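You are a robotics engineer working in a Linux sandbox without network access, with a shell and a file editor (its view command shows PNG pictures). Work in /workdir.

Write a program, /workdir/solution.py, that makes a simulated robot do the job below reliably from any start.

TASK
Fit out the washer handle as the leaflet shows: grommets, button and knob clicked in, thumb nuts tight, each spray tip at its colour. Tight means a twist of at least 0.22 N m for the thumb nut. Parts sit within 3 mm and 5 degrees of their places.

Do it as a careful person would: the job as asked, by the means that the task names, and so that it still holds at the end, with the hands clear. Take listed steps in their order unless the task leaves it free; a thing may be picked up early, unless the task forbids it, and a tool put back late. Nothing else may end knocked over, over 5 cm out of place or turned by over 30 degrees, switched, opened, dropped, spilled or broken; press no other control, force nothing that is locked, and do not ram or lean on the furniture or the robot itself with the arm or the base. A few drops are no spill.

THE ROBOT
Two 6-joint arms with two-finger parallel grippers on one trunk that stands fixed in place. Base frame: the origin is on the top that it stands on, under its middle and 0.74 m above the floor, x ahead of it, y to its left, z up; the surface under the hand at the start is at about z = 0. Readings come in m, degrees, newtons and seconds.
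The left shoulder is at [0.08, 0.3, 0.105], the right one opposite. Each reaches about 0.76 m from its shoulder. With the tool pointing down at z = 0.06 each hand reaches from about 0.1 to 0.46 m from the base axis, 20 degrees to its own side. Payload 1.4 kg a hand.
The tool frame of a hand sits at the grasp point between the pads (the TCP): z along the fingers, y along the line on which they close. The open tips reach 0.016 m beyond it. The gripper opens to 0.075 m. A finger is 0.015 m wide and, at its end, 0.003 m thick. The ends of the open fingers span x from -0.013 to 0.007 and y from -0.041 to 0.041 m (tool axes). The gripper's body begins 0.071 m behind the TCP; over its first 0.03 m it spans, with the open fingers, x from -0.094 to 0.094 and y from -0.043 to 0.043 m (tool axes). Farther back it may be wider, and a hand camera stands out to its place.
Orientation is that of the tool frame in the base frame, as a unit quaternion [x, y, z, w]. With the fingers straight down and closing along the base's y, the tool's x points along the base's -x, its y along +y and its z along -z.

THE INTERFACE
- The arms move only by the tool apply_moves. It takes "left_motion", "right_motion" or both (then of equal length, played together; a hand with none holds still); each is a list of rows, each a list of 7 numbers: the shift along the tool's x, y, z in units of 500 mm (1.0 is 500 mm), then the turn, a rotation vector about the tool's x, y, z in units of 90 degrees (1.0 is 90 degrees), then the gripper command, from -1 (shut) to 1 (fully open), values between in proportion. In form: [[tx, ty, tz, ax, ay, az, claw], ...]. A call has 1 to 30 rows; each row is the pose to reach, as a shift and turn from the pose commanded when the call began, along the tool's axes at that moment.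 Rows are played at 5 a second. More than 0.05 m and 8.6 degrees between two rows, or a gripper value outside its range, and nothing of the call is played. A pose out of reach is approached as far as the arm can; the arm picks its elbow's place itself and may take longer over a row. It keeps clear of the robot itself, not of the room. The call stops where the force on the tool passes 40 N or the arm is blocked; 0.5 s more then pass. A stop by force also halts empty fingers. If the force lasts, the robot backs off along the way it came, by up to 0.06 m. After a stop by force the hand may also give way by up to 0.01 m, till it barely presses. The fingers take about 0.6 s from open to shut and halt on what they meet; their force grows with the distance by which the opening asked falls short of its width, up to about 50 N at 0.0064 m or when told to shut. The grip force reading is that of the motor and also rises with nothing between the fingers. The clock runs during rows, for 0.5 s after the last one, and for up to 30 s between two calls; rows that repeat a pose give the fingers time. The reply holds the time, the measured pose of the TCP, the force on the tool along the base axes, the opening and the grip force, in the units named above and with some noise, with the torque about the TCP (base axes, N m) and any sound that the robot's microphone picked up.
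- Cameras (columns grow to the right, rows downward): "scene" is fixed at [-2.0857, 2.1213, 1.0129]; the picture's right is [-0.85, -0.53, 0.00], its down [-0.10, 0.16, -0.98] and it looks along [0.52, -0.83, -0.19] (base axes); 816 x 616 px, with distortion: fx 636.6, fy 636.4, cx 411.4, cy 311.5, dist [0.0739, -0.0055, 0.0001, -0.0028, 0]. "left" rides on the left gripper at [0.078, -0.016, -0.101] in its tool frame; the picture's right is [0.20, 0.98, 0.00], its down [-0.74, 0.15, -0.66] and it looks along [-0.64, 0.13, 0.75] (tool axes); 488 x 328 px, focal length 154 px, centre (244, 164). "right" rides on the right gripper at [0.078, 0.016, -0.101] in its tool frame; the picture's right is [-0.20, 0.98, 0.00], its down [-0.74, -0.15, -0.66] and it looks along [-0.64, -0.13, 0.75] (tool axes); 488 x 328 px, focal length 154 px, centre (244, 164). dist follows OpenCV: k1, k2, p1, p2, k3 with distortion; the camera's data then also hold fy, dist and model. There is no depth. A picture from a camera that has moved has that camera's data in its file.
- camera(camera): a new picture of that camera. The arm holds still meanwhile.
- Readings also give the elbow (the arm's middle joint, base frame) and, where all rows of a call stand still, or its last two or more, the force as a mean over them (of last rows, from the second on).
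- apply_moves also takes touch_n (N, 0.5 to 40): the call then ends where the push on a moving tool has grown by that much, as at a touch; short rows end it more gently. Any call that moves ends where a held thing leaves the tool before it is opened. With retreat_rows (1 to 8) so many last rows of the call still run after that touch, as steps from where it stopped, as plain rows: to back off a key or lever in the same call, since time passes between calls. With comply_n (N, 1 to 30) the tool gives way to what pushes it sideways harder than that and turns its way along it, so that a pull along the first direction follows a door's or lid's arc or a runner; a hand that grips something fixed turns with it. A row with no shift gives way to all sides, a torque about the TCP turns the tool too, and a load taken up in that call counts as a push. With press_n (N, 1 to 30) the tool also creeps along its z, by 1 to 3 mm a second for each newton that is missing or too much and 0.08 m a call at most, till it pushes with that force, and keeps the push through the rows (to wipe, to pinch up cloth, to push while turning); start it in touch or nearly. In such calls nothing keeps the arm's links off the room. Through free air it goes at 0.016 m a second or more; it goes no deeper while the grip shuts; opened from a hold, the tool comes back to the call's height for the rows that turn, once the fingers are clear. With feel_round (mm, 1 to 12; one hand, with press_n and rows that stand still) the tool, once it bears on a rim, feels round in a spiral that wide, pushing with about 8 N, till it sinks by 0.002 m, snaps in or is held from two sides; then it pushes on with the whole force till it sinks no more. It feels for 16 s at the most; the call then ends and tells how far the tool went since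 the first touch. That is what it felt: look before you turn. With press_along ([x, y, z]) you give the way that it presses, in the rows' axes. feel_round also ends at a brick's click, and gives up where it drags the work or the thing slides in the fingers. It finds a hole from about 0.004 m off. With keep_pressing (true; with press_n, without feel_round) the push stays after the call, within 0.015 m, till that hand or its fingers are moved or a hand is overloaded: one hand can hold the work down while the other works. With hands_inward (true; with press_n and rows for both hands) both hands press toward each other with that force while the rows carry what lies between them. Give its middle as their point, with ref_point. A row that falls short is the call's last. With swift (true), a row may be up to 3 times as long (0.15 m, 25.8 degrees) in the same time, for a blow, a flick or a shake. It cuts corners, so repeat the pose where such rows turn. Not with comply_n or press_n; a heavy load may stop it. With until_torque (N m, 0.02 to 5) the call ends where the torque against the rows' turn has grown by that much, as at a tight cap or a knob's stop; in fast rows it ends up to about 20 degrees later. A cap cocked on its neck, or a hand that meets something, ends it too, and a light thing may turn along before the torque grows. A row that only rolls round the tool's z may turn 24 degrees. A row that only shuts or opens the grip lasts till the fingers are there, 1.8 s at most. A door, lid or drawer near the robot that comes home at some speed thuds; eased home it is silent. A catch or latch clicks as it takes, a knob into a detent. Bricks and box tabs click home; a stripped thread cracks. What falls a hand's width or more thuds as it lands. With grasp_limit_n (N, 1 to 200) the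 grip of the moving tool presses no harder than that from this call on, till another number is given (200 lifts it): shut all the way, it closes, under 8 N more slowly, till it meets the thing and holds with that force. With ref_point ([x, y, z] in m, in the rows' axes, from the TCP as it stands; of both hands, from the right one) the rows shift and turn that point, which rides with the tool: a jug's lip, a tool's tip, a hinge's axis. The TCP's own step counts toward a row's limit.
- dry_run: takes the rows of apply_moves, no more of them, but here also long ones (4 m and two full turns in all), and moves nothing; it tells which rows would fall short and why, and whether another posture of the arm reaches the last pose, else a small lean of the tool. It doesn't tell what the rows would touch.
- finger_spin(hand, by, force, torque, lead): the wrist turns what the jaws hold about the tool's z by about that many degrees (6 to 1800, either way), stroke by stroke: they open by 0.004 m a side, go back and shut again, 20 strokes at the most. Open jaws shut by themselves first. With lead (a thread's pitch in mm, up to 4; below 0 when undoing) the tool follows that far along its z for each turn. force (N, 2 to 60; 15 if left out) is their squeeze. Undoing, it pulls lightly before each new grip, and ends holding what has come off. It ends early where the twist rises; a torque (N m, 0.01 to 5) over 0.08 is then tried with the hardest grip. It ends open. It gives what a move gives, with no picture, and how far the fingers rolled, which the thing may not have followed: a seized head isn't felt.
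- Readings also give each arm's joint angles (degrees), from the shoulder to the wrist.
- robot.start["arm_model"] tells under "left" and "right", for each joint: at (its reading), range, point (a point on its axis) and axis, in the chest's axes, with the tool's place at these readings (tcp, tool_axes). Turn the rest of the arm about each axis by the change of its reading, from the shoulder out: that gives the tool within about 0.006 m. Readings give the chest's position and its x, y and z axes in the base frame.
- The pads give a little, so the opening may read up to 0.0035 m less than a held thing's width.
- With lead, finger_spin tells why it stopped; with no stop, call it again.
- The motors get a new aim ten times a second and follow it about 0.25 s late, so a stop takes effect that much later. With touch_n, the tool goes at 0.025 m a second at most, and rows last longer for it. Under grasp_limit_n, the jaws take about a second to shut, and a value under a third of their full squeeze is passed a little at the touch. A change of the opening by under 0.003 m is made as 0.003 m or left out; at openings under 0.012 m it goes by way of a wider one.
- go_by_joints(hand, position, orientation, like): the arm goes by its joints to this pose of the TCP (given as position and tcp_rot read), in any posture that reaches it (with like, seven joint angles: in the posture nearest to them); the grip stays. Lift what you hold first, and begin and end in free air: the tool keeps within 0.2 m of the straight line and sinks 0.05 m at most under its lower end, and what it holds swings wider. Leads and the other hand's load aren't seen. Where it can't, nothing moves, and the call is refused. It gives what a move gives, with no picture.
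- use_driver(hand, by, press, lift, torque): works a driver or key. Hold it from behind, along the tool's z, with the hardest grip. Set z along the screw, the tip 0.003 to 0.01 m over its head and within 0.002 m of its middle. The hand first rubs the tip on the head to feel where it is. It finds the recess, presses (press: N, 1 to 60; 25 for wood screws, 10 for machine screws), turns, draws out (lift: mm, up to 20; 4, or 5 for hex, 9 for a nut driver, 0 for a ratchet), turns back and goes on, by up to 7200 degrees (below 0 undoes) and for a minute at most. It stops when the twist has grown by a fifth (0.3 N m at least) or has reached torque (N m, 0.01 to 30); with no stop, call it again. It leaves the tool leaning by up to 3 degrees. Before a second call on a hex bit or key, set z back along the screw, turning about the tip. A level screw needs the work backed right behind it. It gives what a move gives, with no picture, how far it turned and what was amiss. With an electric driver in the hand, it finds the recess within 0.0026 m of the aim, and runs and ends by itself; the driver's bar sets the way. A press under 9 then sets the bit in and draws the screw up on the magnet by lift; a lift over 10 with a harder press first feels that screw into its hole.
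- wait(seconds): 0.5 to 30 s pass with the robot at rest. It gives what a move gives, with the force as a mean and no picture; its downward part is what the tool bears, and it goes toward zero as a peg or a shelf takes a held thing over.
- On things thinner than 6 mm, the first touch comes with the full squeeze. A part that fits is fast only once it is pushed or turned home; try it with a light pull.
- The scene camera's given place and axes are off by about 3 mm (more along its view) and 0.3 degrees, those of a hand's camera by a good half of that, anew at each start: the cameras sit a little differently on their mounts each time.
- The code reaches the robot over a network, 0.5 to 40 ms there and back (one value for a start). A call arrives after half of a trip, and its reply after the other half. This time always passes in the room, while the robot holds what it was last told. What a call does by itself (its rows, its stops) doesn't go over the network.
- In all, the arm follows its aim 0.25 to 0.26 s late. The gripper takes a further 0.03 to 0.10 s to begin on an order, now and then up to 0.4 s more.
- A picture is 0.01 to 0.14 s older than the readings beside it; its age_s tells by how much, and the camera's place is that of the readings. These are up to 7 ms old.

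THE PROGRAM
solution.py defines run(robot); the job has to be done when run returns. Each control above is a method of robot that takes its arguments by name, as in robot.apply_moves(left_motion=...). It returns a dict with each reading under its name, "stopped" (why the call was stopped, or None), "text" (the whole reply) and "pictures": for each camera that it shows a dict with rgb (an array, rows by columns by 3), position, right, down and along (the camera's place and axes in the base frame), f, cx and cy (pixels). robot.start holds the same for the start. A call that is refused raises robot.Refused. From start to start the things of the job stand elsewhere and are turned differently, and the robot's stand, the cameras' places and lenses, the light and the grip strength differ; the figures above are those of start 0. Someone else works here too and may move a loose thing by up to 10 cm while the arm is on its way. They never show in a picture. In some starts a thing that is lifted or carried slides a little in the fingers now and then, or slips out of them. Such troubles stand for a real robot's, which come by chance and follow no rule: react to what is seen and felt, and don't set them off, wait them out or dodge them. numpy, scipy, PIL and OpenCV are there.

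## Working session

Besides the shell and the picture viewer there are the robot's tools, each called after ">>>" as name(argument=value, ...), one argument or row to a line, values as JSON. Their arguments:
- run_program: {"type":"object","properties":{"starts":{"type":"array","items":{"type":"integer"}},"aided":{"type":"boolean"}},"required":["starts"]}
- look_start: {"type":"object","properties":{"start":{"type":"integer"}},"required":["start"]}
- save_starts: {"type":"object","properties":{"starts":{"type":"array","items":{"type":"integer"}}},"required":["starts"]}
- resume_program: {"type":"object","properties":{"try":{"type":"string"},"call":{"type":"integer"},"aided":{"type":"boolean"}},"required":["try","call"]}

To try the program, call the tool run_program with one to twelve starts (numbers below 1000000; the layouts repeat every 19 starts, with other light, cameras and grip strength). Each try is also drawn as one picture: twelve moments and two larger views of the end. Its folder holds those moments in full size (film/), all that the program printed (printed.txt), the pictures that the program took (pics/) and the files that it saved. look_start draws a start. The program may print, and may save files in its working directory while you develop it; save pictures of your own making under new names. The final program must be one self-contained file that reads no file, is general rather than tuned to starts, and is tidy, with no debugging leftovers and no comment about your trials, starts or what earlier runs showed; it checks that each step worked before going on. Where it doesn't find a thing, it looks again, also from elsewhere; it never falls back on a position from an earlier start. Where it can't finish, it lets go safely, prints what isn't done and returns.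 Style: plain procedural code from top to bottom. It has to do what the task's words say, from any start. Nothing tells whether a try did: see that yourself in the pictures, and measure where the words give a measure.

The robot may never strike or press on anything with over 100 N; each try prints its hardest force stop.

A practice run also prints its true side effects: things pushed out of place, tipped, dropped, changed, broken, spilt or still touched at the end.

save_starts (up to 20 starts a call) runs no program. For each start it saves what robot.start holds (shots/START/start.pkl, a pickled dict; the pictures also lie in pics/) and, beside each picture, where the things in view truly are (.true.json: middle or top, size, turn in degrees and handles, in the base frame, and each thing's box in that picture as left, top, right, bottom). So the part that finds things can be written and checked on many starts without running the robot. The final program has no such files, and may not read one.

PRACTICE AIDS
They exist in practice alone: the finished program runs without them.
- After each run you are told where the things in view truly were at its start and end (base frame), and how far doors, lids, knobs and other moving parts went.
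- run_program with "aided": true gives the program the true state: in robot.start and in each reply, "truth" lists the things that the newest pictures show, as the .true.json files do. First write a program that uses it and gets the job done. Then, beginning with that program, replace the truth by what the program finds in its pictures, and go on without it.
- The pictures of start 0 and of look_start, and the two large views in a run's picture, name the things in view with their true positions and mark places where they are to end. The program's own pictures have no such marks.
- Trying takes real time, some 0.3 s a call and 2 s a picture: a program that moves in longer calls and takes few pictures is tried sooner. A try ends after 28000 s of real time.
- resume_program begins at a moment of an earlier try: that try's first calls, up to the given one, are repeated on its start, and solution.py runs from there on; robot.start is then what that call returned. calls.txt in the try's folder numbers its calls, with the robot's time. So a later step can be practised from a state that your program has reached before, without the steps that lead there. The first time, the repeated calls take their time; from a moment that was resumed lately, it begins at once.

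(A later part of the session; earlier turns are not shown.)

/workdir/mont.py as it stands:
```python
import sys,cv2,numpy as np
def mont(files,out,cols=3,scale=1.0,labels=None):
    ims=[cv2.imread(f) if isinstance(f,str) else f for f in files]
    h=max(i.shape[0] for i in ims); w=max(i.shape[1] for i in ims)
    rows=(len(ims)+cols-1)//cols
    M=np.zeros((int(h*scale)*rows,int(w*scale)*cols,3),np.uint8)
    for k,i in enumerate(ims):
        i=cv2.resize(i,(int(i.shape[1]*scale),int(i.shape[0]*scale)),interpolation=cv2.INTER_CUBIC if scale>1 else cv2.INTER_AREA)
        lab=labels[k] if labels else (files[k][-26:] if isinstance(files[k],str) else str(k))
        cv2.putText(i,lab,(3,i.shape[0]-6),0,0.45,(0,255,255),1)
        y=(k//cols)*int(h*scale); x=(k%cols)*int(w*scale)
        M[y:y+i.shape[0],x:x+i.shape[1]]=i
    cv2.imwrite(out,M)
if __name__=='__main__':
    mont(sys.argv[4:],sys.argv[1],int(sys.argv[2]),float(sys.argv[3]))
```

```bash
cd /workdir; python3 -c "
import pickle
for s in range(19):
    d=pickle.load(open(f'shots/{s}/start.pkl','rb'))
    print(s,d['left_position'],d['left_tcp_rot'],d['right_position'],d['right_tcp_rot'],d['chest position'],d['pictures']['scene']['position'],d['pictures']['left']['f'],d['pictures']['right']['f'],d['pictures']['left']['cx'], d['pictures']['left'].keys() if s==0 else '')
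"; python3 mont.py /tmp/m.png 4 0.55 $(for i in 1 2 3 4 5 6 7 8 9 10 11 12; do echo shots/$i/pics/000_scene.png; done)
```

```text
0 [0.3978, 0.2949, 0.1042] [-0.002, 1.0, -0.005, -0.005] [0.3979, -0.295, 0.1215] [0.002, 1.0, 0.004, -0.01] [0.0002, 0.0001, 0.105] [-2.0857  2.1213  1.0129] 154.5 154.5 244.0 dict_keys(['position', 'right', 'down', 'along', 'f', 'cx', 'cy', 'age_s', 'rgb'])
1 [0.3979, 0.294, 0.1145] [-0.002, 1.0, -0.007, -0.004] [0.3979, -0.2951, 0.1219] [-0.008, 1.0, 0.006, -0.011] [-0.0, 0.0002, 0.1052] [-2.1019  1.8885  1.1154] 154.5 154.5 244.0 
2 [0.3984, 0.2949, 0.1129] [-0.004, 1.0, -0.005, -0.004] [0.3984, -0.2944, 0.1218] [0.004, 1.0, 0.006, -0.01] [-0.0001, -0.0001, 0.1052] [-2.3378  2.6461  1.3036] 154.5 154.5 244.0 
3 [0.3978, 0.2939, 0.1145] [-0.001, 1.0, -0.006, -0.006] [0.3975, -0.2948, 0.1222] [0.002, 1.0, 0.004, -0.011] [-0.0, -0.0, 0.105] [-1.869   2.3028  1.4342] 154.5 154.5 244.0 
4 [0.2369, 0.496, 0.1139] [-0.007, 1.0, 0.001, -0.007] [0.3979, -0.2955, 0.1222] [0.002, 1.0, 0.003, -0.01] [0.0, -0.0002, 0.105] [-2.2296  2.3422  1.006 ] 154.5 154.5 244.0 
5 [0.3973, 0.2942, 0.1146] [-0.004, 1.0, -0.005, -0.007] [0.3978, -0.2956, 0.1222] [0.004, 1.0, 0.004, -0.011] [-0.0001, -0.0001, 0.105] [-0.7423  2.2683  1.5686] 154.5 154.5 244.0 
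6 [0.3962, 0.2945, 0.115] [-0.002, 1.0, -0.005, -0.008] [0.3984, -0.2941, 0.1224] [0.004, 1.0, 0.006, -0.009] [-0.0001, 0.0001, 0.1049] [-2.4498  2.5201  1.3821] 154.5 154.5 244.0 
7 [0.3983, 0.2942, 0.1144] [-0.003, 1.0, -0.007, -0.005] [0.3978, -0.295, 0.1221] [0.003, 1.0, 0.005, -0.011] [0.0, -0.0, 0.1051] [-1.9466  1.9766  1.2341] 154.5 154.5 244.0 
8 [0.3982, 0.295, 0.1158] [-0.002, 1.0, -0.005, -0.005] [0.3983, -0.2941, 0.1218] [0.001, 1.0, 0.005, -0.01] [0.0002, 0.0001, 0.105] [-0.0934  0.0134  0.6299] 154.5 154.5 244.0 
9 [0.3971, 0.2941, 0.1143] [-0.003, 1.0, -0.006, -0.007] [0.3982, -0.2956, 0.1222] [0.004, 1.0, 0.004, -0.009] [-0.0, 0.0, 0.1048] [-1.8622  2.0379  1.2512] 154.5 154.5 244.0 
10 [0.3978, 0.2945, 0.1153] [-0.003, 1.0, -0.006, -0.005] [0.398, -0.2945, 0.1226] [0.003, 1.0, 0.005, -0.009] [0.0, 0.0002, 0.1047] [-1.506   2.6997  1.3486] 154.5 154.5 244.0 
11 [0.3968, 0.2948, 0.1186] [-0.003, 1.0, -0.006, -0.007] [0.3986, -0.2943, 0.1251] [0.002, 1.0, 0.005, -0.005] [0.0002, 0.0002, 0.105] [-1.5285  3.0735  1.2801] 154.5 154.5 244.0 
12 [0.3979, 0.2941, 0.1108] [-0.001, 1.0, -0.005, -0.004] [0.3981, -0.2946, 0.1218] [0.002, 1.0, 0.006, -0.01] [0.0001, 0.0001, 0.1048] [-1.4352  2.1587  1.5702] 154.5 154.5 244.0 
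13 [0.398, 0.2945, 0.1146] [-0.002, 1.0, -0.005, -0.004] [0.3976, -0.295, 0.1218] [0.004, 1.0, 0.005, -0.01] [0.0001, -0.0002, 0.1051] [-1.929   2.9122  1.5042] 154.5 154.5 244.0 
14 [0.3976, 0.2937, 0.1113] [-0.002, 1.0, -0.006, -0.006] [0.3982, -0.2947, 0.1218] [0.002, 1.0, 0.005, -0.011] [0.0, 0.0001, 0.1048] [-2.0052  2.2971  1.357 ] 154.5 154.5 244.0 
15 [0.398, 0.2949, 0.1142] [-0.002, 1.0, -0.004, -0.005] [0.3984, -0.2952, 0.1222] [0.003, 1.0, 0.005, -0.01] [-0.0, 0.0001, 0.1051] [-1.7046  2.966   1.0504] 154.5 154.5 244.0 
16 [0.3977, 0.2946, 0.1055] [-0.003, 1.0, -0.005, -0.005] [0.3987, -0.295, 0.1219] [0.003, 1.0, 0.005, -0.009] [0.0, 0.0, 0.105] [-0.1001  0.0142  0.6237] 154.5 154.5 244.0 
17 [0.3973, 0.2941, 0.1144] [-0.002, 1.0, -0.007, -0.006] [0.3982, -0.2943, 0.122] [-0.001, 1.0, 0.006, -0.01] [0.0, 0.0, 0.105] [-1.2065  2.3908  1.1548] 154.5 154.5 244.0 
18 [0.398, 0.2938, 0.1144] [-0.001, 1.0, -0.006, -0.005] [0.3982, -0.2951, 0.1224] [0.003, 1.0, 0.005, -0.01] [-0.0001, 0.0001, 0.1049] [-1.6785  2.7931  0.9901] 154.5 154.5 244.0 
```

View /tmp/m.png

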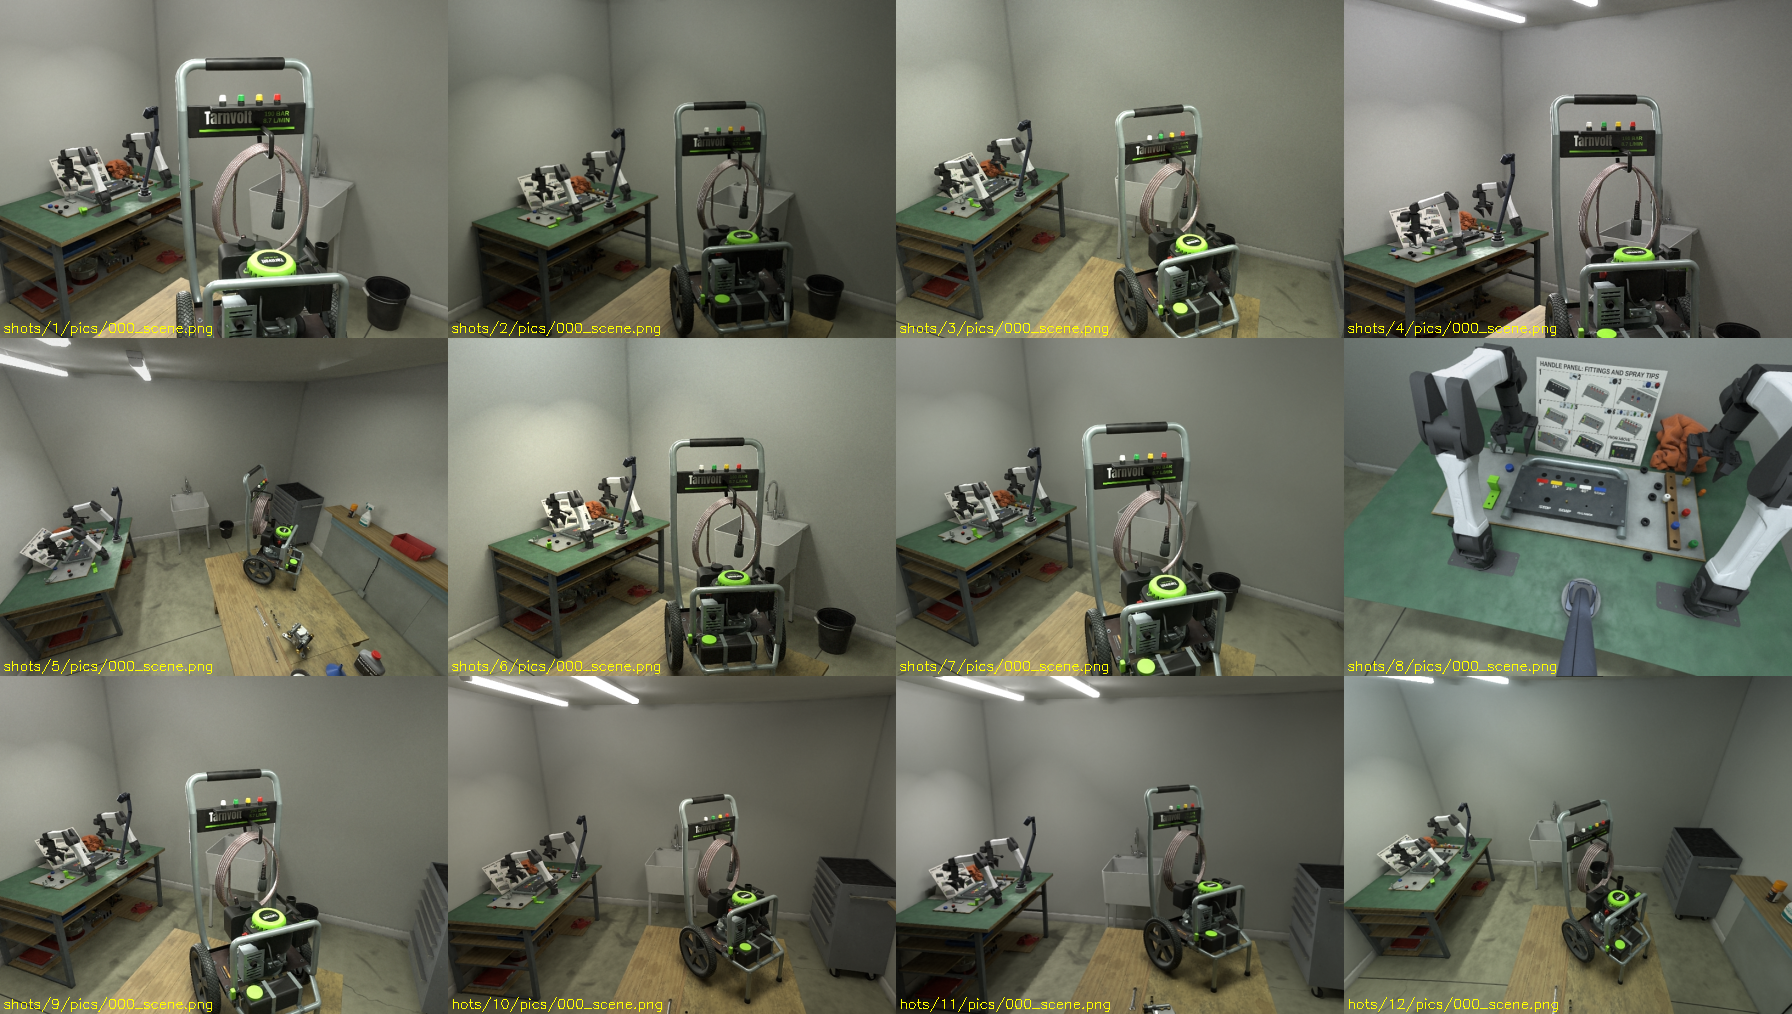

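```bash
cd /workdir; python3 -c "
import cv2
a=cv2.imread('shots/8/pics/000_scene.png')[20:430,140:720]
cv2.imwrite('/tmp/a.png',cv2.resize(a,None,fx=2.6,fy=2.6,interpolation=cv2.INTER_CUBIC))
a=cv2.imread('shots/16/pics/000_scene.png')[0:430,140:720]
cv2.imwrite('/tmp/b.png',cv2.resize(a,None,fx=2.6,fy=2.6,interpolation=cv2.INTER_CUBIC))
"
```

```text
(no output)
```

View /tmp/a.png

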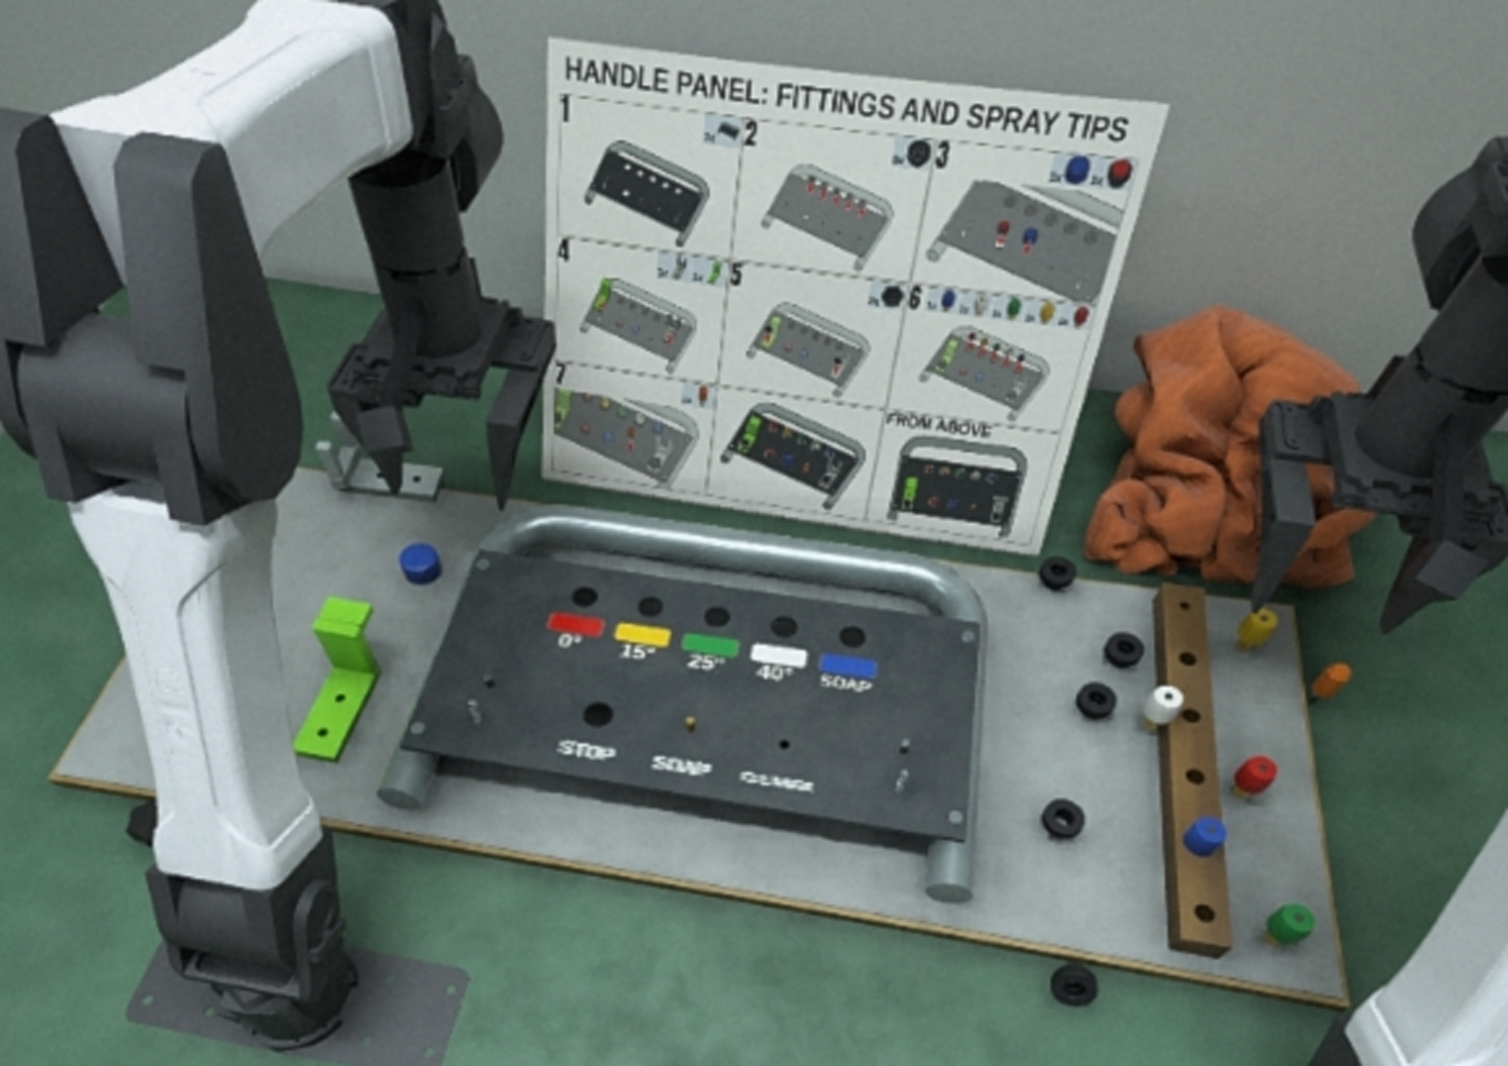

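View /workdir/runs/002_start1/pics/000_left.png

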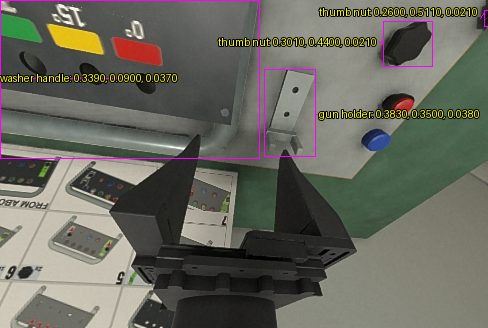

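```bash
cd /workdir; cat > dev/base0.py <<'E'
import numpy as np, pickle, os, time
from scipy.spatial.transform import Rotation as Rot
def ori(yaw,pitch=0,roll=0):
    D=np.diag([-1.,1,-1])
    return Rot.from_euler('z',yaw,degrees=True).as_matrix()@Rot.from_euler('y',-pitch,degrees=True).as_matrix()@Rot.from_euler('x',roll,degrees=True).as_matrix()@D
LOG=[]
class S: pass
def init(robot):
    S.robot=robot; S.last=robot.start; S.grip={'left':1.0,'right':1.0}
    LOG.append(('start',robot.start))
def pose(h):
    return np.array(S.last[h+'_position']),Rot.from_quat(S.last[h+'_tcp_rot']).as_matrix()
def call(name,**k):
    t=time.time()
    r=getattr(S.robot,name)(**k); S.last=r; LOG.append((name,k,r,time.time()-t)); return r
def goto(h,p,R,grip=None,**k):
    p0,R0=pose(h); d=R0.T@(np.array(p)-p0); w=Rot.from_matrix(R0.T@R).as_rotvec()
    n=int(max(1,np.ceil(np.linalg.norm(d)/0.04),np.ceil(np.degrees(np.linalg.norm(w))/8)))
    if grip is not None: S.grip[h]=grip
    rows=[list(d*i/n/0.5)+list(w*i/n/(np.pi/2))+[S.grip[h]] for i in range(1,n+1)]
    rows=[[float(v) for v in r] for r in rows]
    return call('apply_moves',**{h+'_motion':rows},**k)
def dump(name='log.pkl'):
    pickle.dump(LOG,open(name,'wb'))
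E
cat > dev/e1.py <<'E'
def run(robot):
    init(robot)
    print(os.getcwd(), os.path.exists('/workdir/dev/base0.py'), os.cpu_count())
    try:
        for h,p,R in [('left',(0.40,0.2,0.17),ori(-15,25)),('left',(0.45,0.2,0.17),ori(-15,55)),('left',(0.47,0.2,0.22),ori(-10,60)),('left',(0.47,0.1,0.22),ori(-10,60)),('left',(0.44,0.1,0.14),ori(-15,45)),('left',(0.44,0.2,0.14),ori(-15,45)),
           ('left',(0.33,0.15,0.15),ori(-10,5)),('left',(0.3,0.4,0.16),ori(0,5)),('left',(0.2,0.42,0.15),ori(30,5)),
           ('right',(0.35,-0.2,0.16),ori(0,5)),('right',(0.25,-0.2,0.16),ori(0,5)),('right',(0.36,0.0,0.15),ori(20,10)),('right',(0.48,0.0,0.22),ori(10,60)),('right',(0.46,0.0,0.15),ori(10,45))]:
            r=goto(h,p,R)
            print(h,p,r['text'], {k:list(v.keys()) for k,v in r.get('pictures',{}).items()}, LOG[-1][-1])
            r=call('camera',camera=h)
            print(r['text'],LOG[-1][-1])
    finally:
        dump()
E
cat dev/base0.py dev/e1.py > solution.py
```

```text
(no output)
```

>>> run_program(
  starts=[1],
  aided=true,
)

```text
start 1: the program crashed; ended at 2 s after 2 calls; force stops 0; side effects: none; picture: runs/003_start1/film.png
truly, at the start (base frame, m): washer handle middle [0.339, 0.09, 0.037], turned -90.0 degrees; spray tip middle [0.325, -0.296, 0.029], turned -104.0 degrees; spray tip middle [0.408, -0.229, 0.033], turned 10.0 degrees; spray tip middle [0.131, -0.238, 0.017], turned 179.0 degrees; spray tip middle [0.36, -0.25, 0.033], turned -90.0 degrees; spray tip middle [0.262, -0.229, 0.033], turned -50.0 degrees; hose hook middle [0.152, 0.416, 0.035], turned 71.0 degrees; gun holder middle [0.383, 0.35, 0.038], turned -90.0 degrees; tip cleaner middle [0.393, -0.295, 0.033], turned 14.0 degrees; grommet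 middle [0.219, -0.145, 0.02], turned -176.0 degrees; grommet middle [0.308, -0.211, 0.02], turned -176.0 degrees; grommet middle [0.335, -0.17, 0.02], turned -90.0 degrees; grommet middle [0.395, -0.17, 0.02], turned -90.0 degrees; grommet middle [0.438, -0.173, 0.02], turned -15.0 degrees; thumb nut middle [0.26, 0.511, 0.021], turned 60.0 degrees; thumb nut middle [0.301, 0.44, 0.021], turned -27.0 degrees
truly, at the end (base frame, m): washer handle middle [0.339, 0.09, 0.037], turned -90.0 degrees; spray tip middle [0.325, -0.296, 0.029], turned -104.0 degrees; spray tip middle [0.408, -0.229, 0.033], turned 10.0 degrees; spray tip middle [0.131, -0.238, 0.017], turned 179.0 degrees; spray tip middle [0.36, -0.25, 0.033], turned -90.0 degrees; spray tip middle [0.262, -0.229, 0.033], turned -50.0 degrees; hose hook middle [0.152, 0.416, 0.035], turned 71.0 degrees; gun holder middle [0.383, 0.35, 0.038], turned -90.0 degrees; tip cleaner middle [0.393, -0.295, 0.033], turned 14.0 degrees; grommet middle [0.219, -0.145, 0.02], turned -176.0 degrees; grommet middle [0.308, -0.211, 0.02], turned -176.0 degrees; grommet middle [0.335, -0.17, 0.02], turned -90.0 degrees; grommet middle [0.395, -0.17, 0.02], turned -90.0 degrees; grommet middle [0.438, -0.173, 0.02], turned -15.0 degrees; thumb nut middle [0.26, 0.511, 0.021], turned 60.0 degrees; thumb nut middle [0.301, 0.44, 0.021], turned -27.0 degrees
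/workdir/runs/003_start1 True 2
left (0.4, 0.2, 0.17) clock: 1.6
left_position: [0.3989, 0.1989, 0.1677]
left_tcp_rot: [0.132, 0.97, -0.033, 0.203]
left_ft_force: [5.9, 0.4, 2.9]
left_torque: [-0.04, 0.1, -0.08]
left_gripper_width: 0.075
left_grip_force: 0.1
left_joint angles: [16.4, 6.1, 0.0, 89.0, 61.2, 89.7, 0.9]
left_elbow: [0.1062, 0.2859, 0.368]
right_position: [0.398, -0.2948, 0.1219]
right_tcp_rot: [-0.008, 1.0, 0.006, -0.011]
right_ft_force: [-0.6, -0.1, -0.5]
right_torque: [-0.02, -0.01, 0.01]
right_gripper_width: 0.075
right_grip_force: 0.0
right_joint angles: [0.6, 25.9, 0.0, 73.6, 81.7, 89.3, -0.3]
right_elbow: [0.195, -0.2989, 0.3418]
left joints allow a turn about the tool's z of: [120.0, -120.0]
chest position: [-0.0, 0.0002, 0.1052]
chest axes: [[1.0, 0.0, 0.0], [0.0, 1.0, 0.0], [0.0, 0.0, 1.0]] {} 1.5391950607299805
taken 1.3990592956542969
Traceback (most recent call last):
  File "solution.py", line 32, in run
    r=goto(h,p,R)
  File "solution.py", line 17, in goto
    p0,R0=pose(h); d=R0.T@(np.array(p)-p0); w=Rot.from_matrix(R0.T@R).as_rotvec()
          ~~~~^^^
  File "solution.py", line 12, in pose
    return np.array(S.last[h+'_position']),Rot.from_quat(S.last[h+'_tcp_rot']).as_matrix()
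                    ~~~~~~^^^^^^^^^^^^^^^
KeyError: 'left_position'
```

```bash
cd /workdir; sed -i "s/S.last=r; LOG/S.last=(r if 'left_position' in r else S.last); LOG/" dev/base0.py; sed -i "s/print(h,p,r\['text'\].*/print(h,p,r[h+'_position'],r[h+'_joint angles'],r['stopped'],LOG[-1][-1])/; s/print(r\['text'\],LOG\[-1\]\[-1\])/print(list(r.keys()),LOG[-1][-1])/" dev/e1.py; cat dev/base0.py dev/e1.py > solution.py
```

```text
(no output)
```

>>> run_program(
  starts=[1],
  aided=true,
)

```text
start 1: the program ran to its end; ended at 19 s after 28 calls; force stops 0; side effects: none; picture: runs/004_start1/film.png
truly, at the start (base frame, m): washer handle middle [0.339, 0.09, 0.037], turned -90.0 degrees; spray tip middle [0.325, -0.296, 0.029], turned -104.0 degrees; spray tip middle [0.408, -0.229, 0.033], turned 10.0 degrees; spray tip middle [0.131, -0.238, 0.017], turned 179.0 degrees; spray tip middle [0.36, -0.25, 0.033], turned -90.0 degrees; spray tip middle [0.262, -0.229, 0.033], turned -50.0 degrees; hose hook middle [0.152, 0.416, 0.035], turned 71.0 degrees; gun holder middle [0.383, 0.35, 0.038], turned -90.0 degrees; tip cleaner middle [0.393, -0.295, 0.033], turned 14.0 degrees; grommet middle [0.219, -0.145, 0.02], turned -176.0 degrees; grommet middle [0.308, -0.211, 0.02], turned -176.0 degrees; grommet middle [0.335, -0.17, 0.02], turned -90.0 degrees; grommet middle [0.395, -0.17, 0.02], turned -90.0 degrees; grommet middle [0.438, -0.173, 0.02], turned -15.0 degrees; thumb nut middle [0.26, 0.511, 0.021], turned 60.0 degrees; thumb nut middle [0.301, 0.44, 0.021], turned -27.0 degrees
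truly, at the end (base frame, m): washer handle middle [0.339, 0.09, 0.037], turned -90.0 degrees; spray tip middle [0.408, -0.229, 0.033], turned 10.0 degrees; spray tip middle [0.131, -0.238, 0.017], turned 179.0 degrees; spray tip middle [0.36, -0.25, 0.033], turned -90.0 degrees; spray tip middle [0.262, -0.229, 0.033], turned -50.0 degrees; hose hook middle [0.152, 0.416, 0.035], turned 71.0 degrees; gun holder middle [0.383, 0.35, 0.038], turned -90.0 degrees; grommet middle [0.219, -0.145, 0.02], turned -176.0 degrees; grommet middle [0.308, -0.211, 0.02], turned -176.0 degrees; grommet middle [0.335, -0.17, 0.02], turned -90.0 degrees; grommet middle [0.395, -0.17, 0.02], turned -90.0 degrees; grommet middle [0.438, -0.173, 0.02], turned -15.0 degrees; thumb nut middle [0.26, 0.511, 0.021], turned 60.0 degrees; thumb nut middle [0.301, 0.44, 0.021], turned -27.0 degrees; stop button middle [0.354, 0.478, 0.024], turned -32.0 degrees; soap knob middle [0.405, 0.492, 0.021], turned -78.0 degrees
, 61.7, 89.5, 0.9] None 1.427527904510498
['stopped', 'text', 'taken', 'truth', 'pictures'] 1.2259211540222168
left (0.45, 0.2, 0.17) [0.4501, 0.1982, 0.1653] [14.7, -7.7, 0.0, 116.9, 17.1, 90.1, -0.3] None 1.459629774093628
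['stopped', 'text', 'taken', 'truth', 'pictures'] 0.7202951908111572
left (0.47, 0.2, 0.22) [0.4723, 0.2013, 0.2213] [14.8, -8.6, 0.0, 110.8, 15.9, 93.6, 1.3] None 0.9069318771362305
['stopped', 'text', 'taken', 'truth', 'pictures'] 0.7471499443054199
left (0.47, 0.1, 0.22) [0.4685, 0.0999, 0.2292] [31.9, 0.0, 0.0, 100.4, 19.7, 108.8, 11.1] None 1.172574520111084
['stopped', 'text', 'taken', 'truth', 'pictures'] 0.6994330883026123
left (0.44, 0.1, 0.14) [0.447, 0.0996, 0.151] [31.2, 5.5, 0.0, 102.4, 27.1, 103.3, 12.1] None 1.0374300479888916
['stopped', 'text', 'taken', 'truth', 'pictures'] 1.5973117351531982
left (0.44, 0.2, 0.14) [0.4353, 0.2055, 0.1265] [14.4, -2.1, 0.0, 113.4, 27.1, 91.0, 1.2] None 1.1836628913879395
['stopped', 'text', 'taken', 'truth', 'pictures'] 0.7519276142120361
left (0.33, 0.15, 0.15) [0.3336, 0.1521, 0.1519] [27.2, 10.5, 0.0, 86.1, 75.1, 91.5, 14.2] None 1.4742004871368408
['stopped', 'text', 'taken', 'truth', 'pictures'] 0.7668585777282715
left (0.3, 0.4, 0.16) [0.2879, 0.399, 0.1634] [-20.1, 1.2, 0.0, 94.3, 81.0, 90.5, -17.9] None 1.874739170074463
['stopped', 'text', 'taken', 'truth', 'pictures'] 0.683384895324707
left (0.2, 0.42, 0.15) [0.2012, 0.4223, 0.1516] [-38.8, -11.8, 0.0, 108.6, 80.1, 89.5, -11.3] None 1.418198585510254
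['stopped', 'text', 'taken', 'truth', 'pictures'] 1.2065973281860352
right (0.35, -0.2, 0.16) [0.3539, -0.1974, 0.1588] [17.3, 14.1, 0.0, 80.4, 80.7, 90.4, 15.5] None 0.994858980178833
['stopped', 'text', 'taken', 'truth', 'pictures'] 0.5436298847198486
right (0.25, -0.2, 0.16) [0.2486, -0.1969, 0.1622] [25.4, -7.5, 0.0, 102.4, 80.5, 92.5, 26.1] None 1.2474830150604248
['stopped', 'text', 'taken', 'truth', 'pictures'] 0.7186782360076904
right (0.36, 0.0, 0.15) [0.3642, 0.0005, 0.1478] [43.7, 38.0, 0.0, 47.5, 83.9, 93.9, 25.4] None 1.7685506343841553
['stopped', 'text', 'taken', 'truth', 'pictures'] 0.7193450927734375
right (0.48, 0.0, 0.22) [0.4743, 0.0045, 0.204] [43.4, 19.1, 0.0, 79.0, 30.4, 116.6, 17.4] None 1.9039881229400635
['stopped', 'text', 'taken', 'truth', 'pictures'] 1.501621961593628
right (0.46, 0.0, 0.15) [0.4693, -0.0033, 0.1757] [42.0, 20.9, 0.0, 79.1, 34.6, 114.4, 22.5] None 0.9847116470336914
['stopped', 'text', 'taken', 'truth', 'pictures'] 0.6746454238891602
```

```bash
cd /workdir; ls runs/004_start1 runs/004_start1/pics; python3 mont.py /tmp/m.png 4 1 runs/004_start1/pics/0{02,04,06,08,10,12,14,16,18,20,22,24,26,28}_*.png 2>&1 || true
```

```text
runs/004_start1:
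calls.txt
film
film.png
log.pkl
pics
printed.txt
solution.py

runs/004_start1/pics:
000_left.json
000_left.png
000_right.json
000_right.png
000_scene.json
000_scene.png
002_left.json
002_left.png
004_left.json
004_left.png
006_left.json
006_left.png
008_left.json
008_left.png
011_left.json
011_left.png
013_left.json
013_left.png
015_left.json
015_left.png
017_left.json
017_left.png
020_left.json
020_left.png
022_right.json
022_right.png
024_right.json
024_right.png
026_right.json
026_right.png
029_right.json
029_right.png
031_right.json
031_right.png
[ WARN:0@0.028] global loadsave.cpp:275 findDecoder imread_('runs/004_start1/pics/010_*.png'): can't open/read file: check file path/integrity
[ WARN:0@0.028] global loadsave.cpp:275 findDecoder imread_('runs/004_start1/pics/012_*.png'): can't open/read file: check file path/integrity
[ WARN:0@0.028] global loadsave.cpp:275 findDecoder imread_('runs/004_start1/pics/014_*.png'): can't open/read file: check file path/integrity
[ WARN:0@0.028] global loadsave.cpp:275 findDecoder imread_('runs/004_start1/pics/016_*.png'): can't open/read file: check file path/integrity
[ WARN:0@0.028] global loadsave.cpp:275 findDecoder imread_('runs/004_start1/pics/018_*.png'): can't open/read file: check file path/integrity
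[ WARN:0@0.047] global loadsave.cpp:275 findDecoder imread_('runs/004_start1/pics/028_*.png'): can't open/read file: check file path/integrity
Traceback (most recent call last):
  File "/workdir/mont.py", line 15, in <module>
    mont(sys.argv[4:],sys.argv[1],int(sys.argv[2]),float(sys.argv[3]))
    ~~~~^^^^^^^^^^^^^^^^^^^^^^^^^^^^^^^^^^^^^^^^^^^^^^^^^^^^^^^^^^^^^^
  File "/workdir/mont.py", line 4, in mont
    h=max(i.shape[0] for i in ims); w=max(i.shape[1] for i in ims)
  File "/workdir/mont.py", line 4, in <genexpr>
    h=max(i.shape[0] for i in ims); w=max(i.shape[1] for i in ims)
          ^^^^^^^
AttributeError: 'NoneType' object has no attribute 'shape'
```

View /workdir/runs/004_start1/film.png

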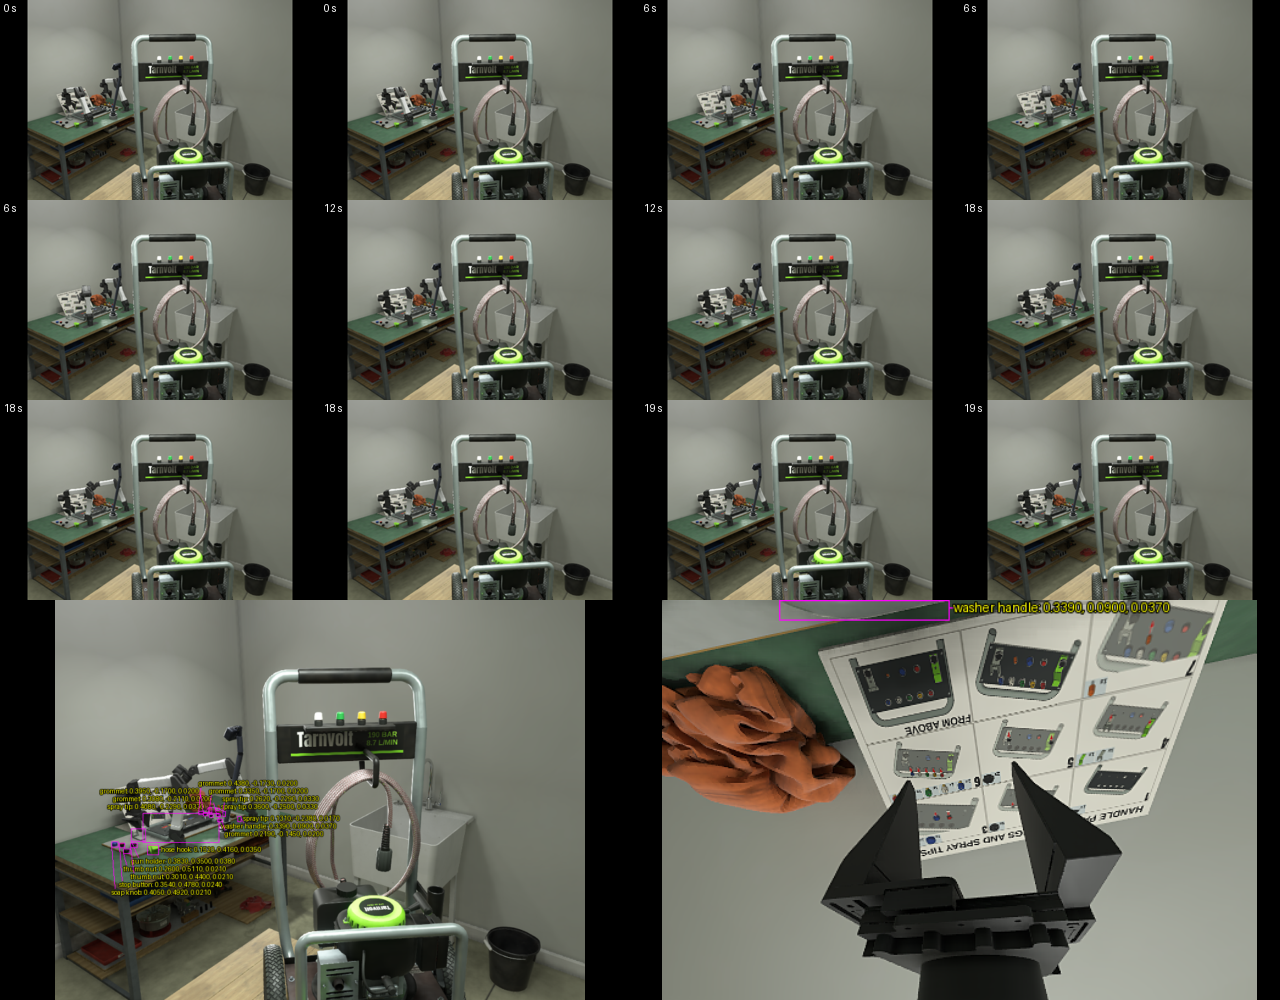

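```bash
cd /workdir; cat runs/004_start1/calls.txt | head -12; python3 -c "
import cv2,glob
from mont import mont
fs=sorted(glob.glob('runs/004_start1/pics/0*_[lr]*.png'))[2:]
ims=[cv2.rotate(cv2.imread(f),cv2.ROTATE_180) for f in fs]
mont(ims,'/tmp/m.png',4,1.0,[f[-14:] for f in fs])
"
```

```text
1 1.4 s apply_moves
2 1.4 s camera
3 2.8 s apply_moves
4 2.8 s camera
5 3.7 s apply_moves
6 3.7 s camera
7 4.9 s apply_moves
8 4.9 s camera
9 6.0 s apply_moves
10 6.0 s camera
11 7.2 s apply_moves
12 7.2 s camera
```

View /tmp/m.png

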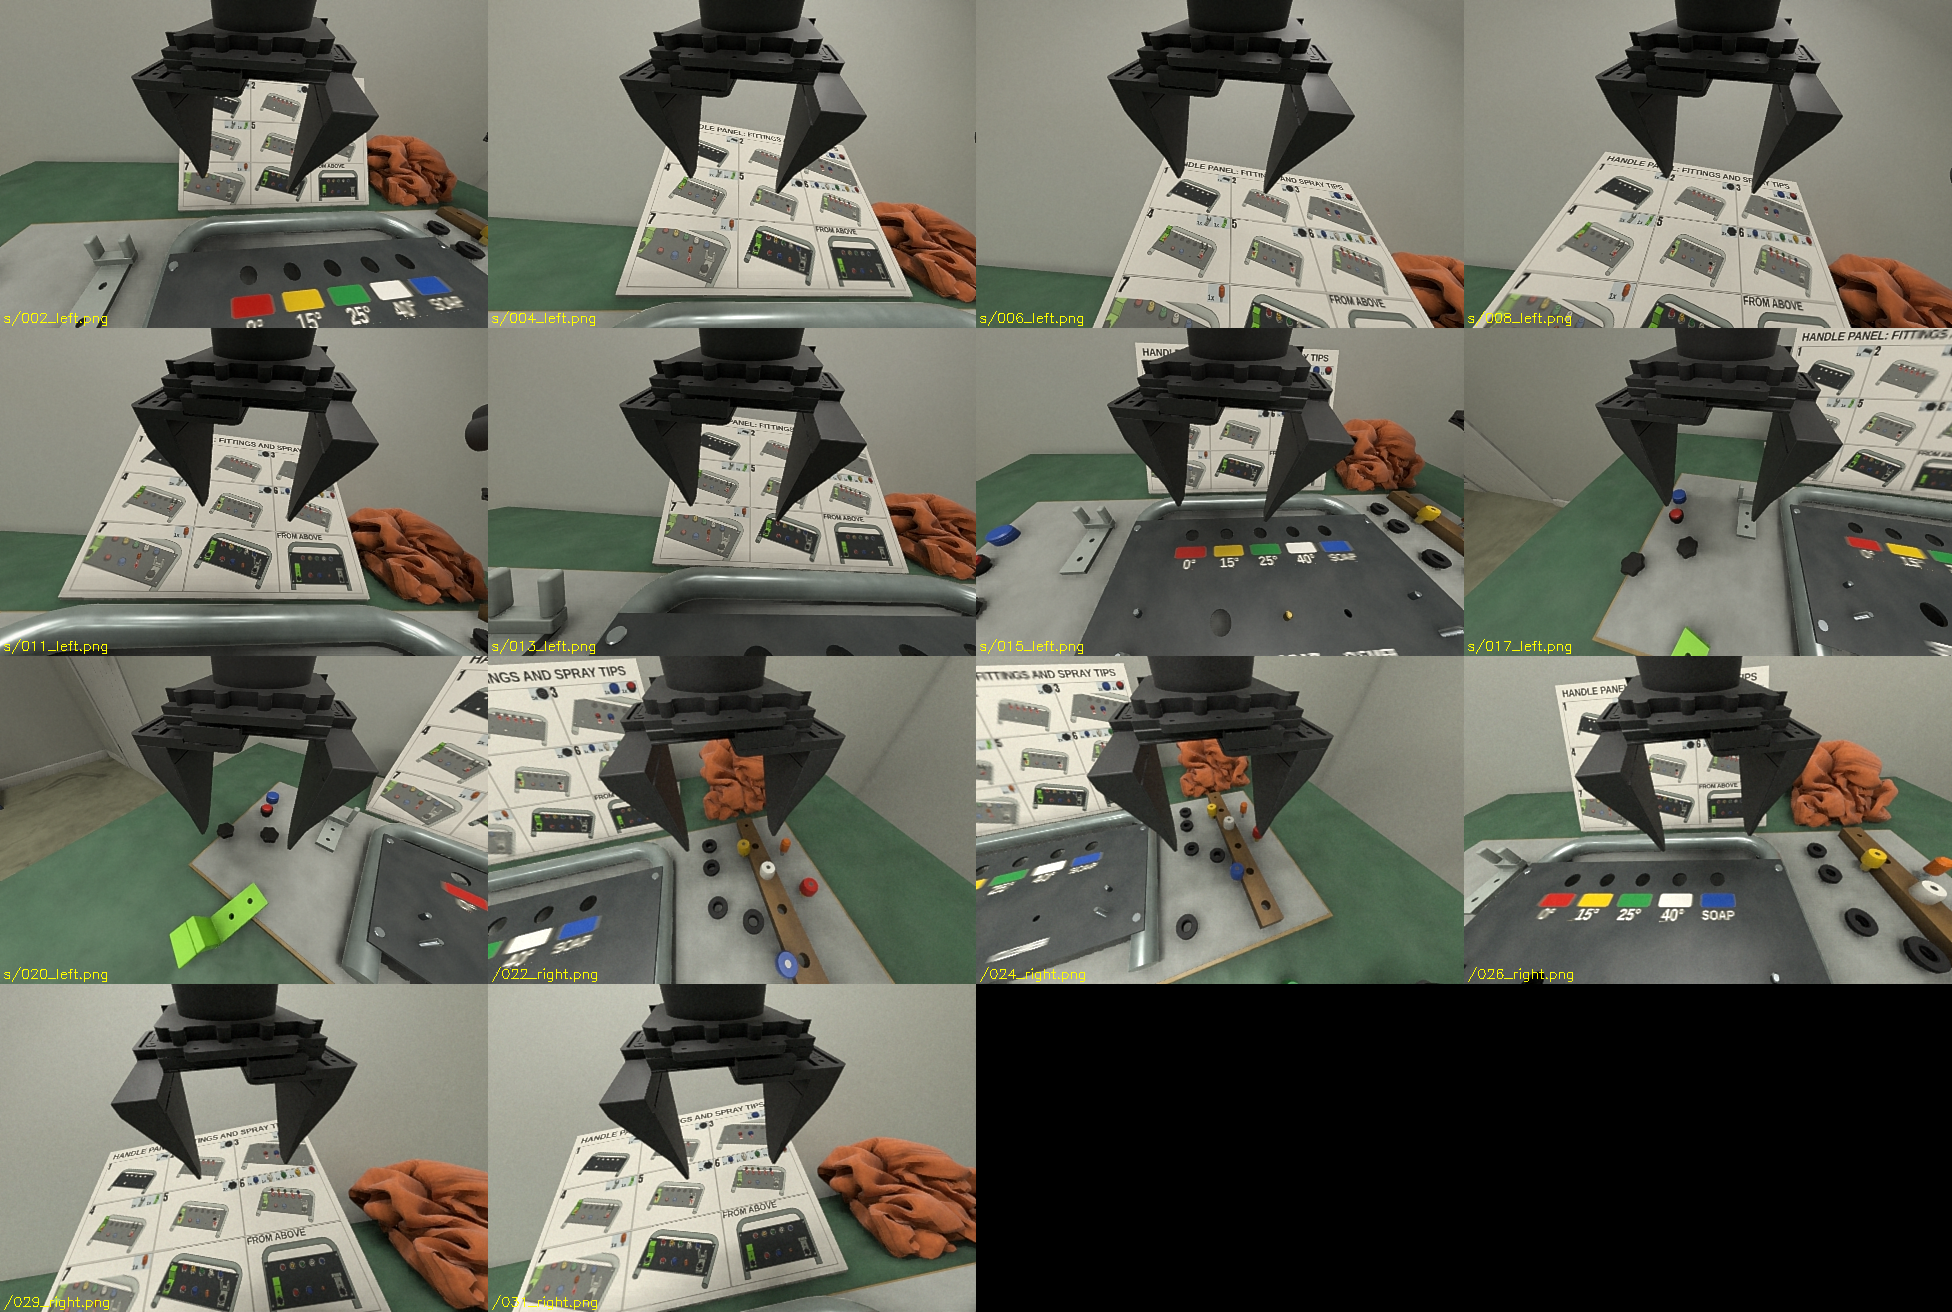

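```bash
cd /workdir; ls -la runs/004_start1/film; python3 -c "
import cv2,glob
from mont import mont
a=cv2.rotate(cv2.imread('runs/004_start1/pics/011_left.png'),cv2.ROTATE_180)[140:290,50:380]
b=cv2.rotate(cv2.imread('runs/004_start1/pics/008_left.png'),cv2.ROTATE_180)[160:310,50:380]
c=cv2.rotate(cv2.imread('runs/004_start1/pics/029_right.png'),cv2.ROTATE_180)[178:328,60:390]
mont([a,b,c],'/tmp/m.png',1,4.0)
"
```

```text
total 2520
drwxr-xr-x 2 agent agent   4096 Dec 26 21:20 .
drwxr-xr-x 4 agent agent   4096 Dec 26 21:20 ..
-rw-r--r-- 1 agent agent 216403 Jan  1  1970 00_0s.png
-rw-r--r-- 1 agent agent 216403 Jan  1  1970 01_0s.png
-rw-r--r-- 1 agent agent 211335 Jan  1  1970 02_6s.png
-rw-r--r-- 1 agent agent 211335 Jan  1  1970 03_6s.png
-rw-r--r-- 1 agent agent 211335 Jan  1  1970 04_6s.png
-rw-r--r-- 1 agent agent 211486 Jan  1  1970 05_12s.png
-rw-r--r-- 1 agent agent 211486 Jan  1  1970 06_12s.png
-rw-r--r-- 1 agent agent 210669 Jan  1  1970 07_18s.png
-rw-r--r-- 1 agent agent 210669 Jan  1  1970 08_18s.png
-rw-r--r-- 1 agent agent 210669 Jan  1  1970 09_18s.png
-rw-r--r-- 1 agent agent 215119 Jan  1  1970 10_19s.png
-rw-r--r-- 1 agent agent 215119 Jan  1  1970 11_19s.png
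```

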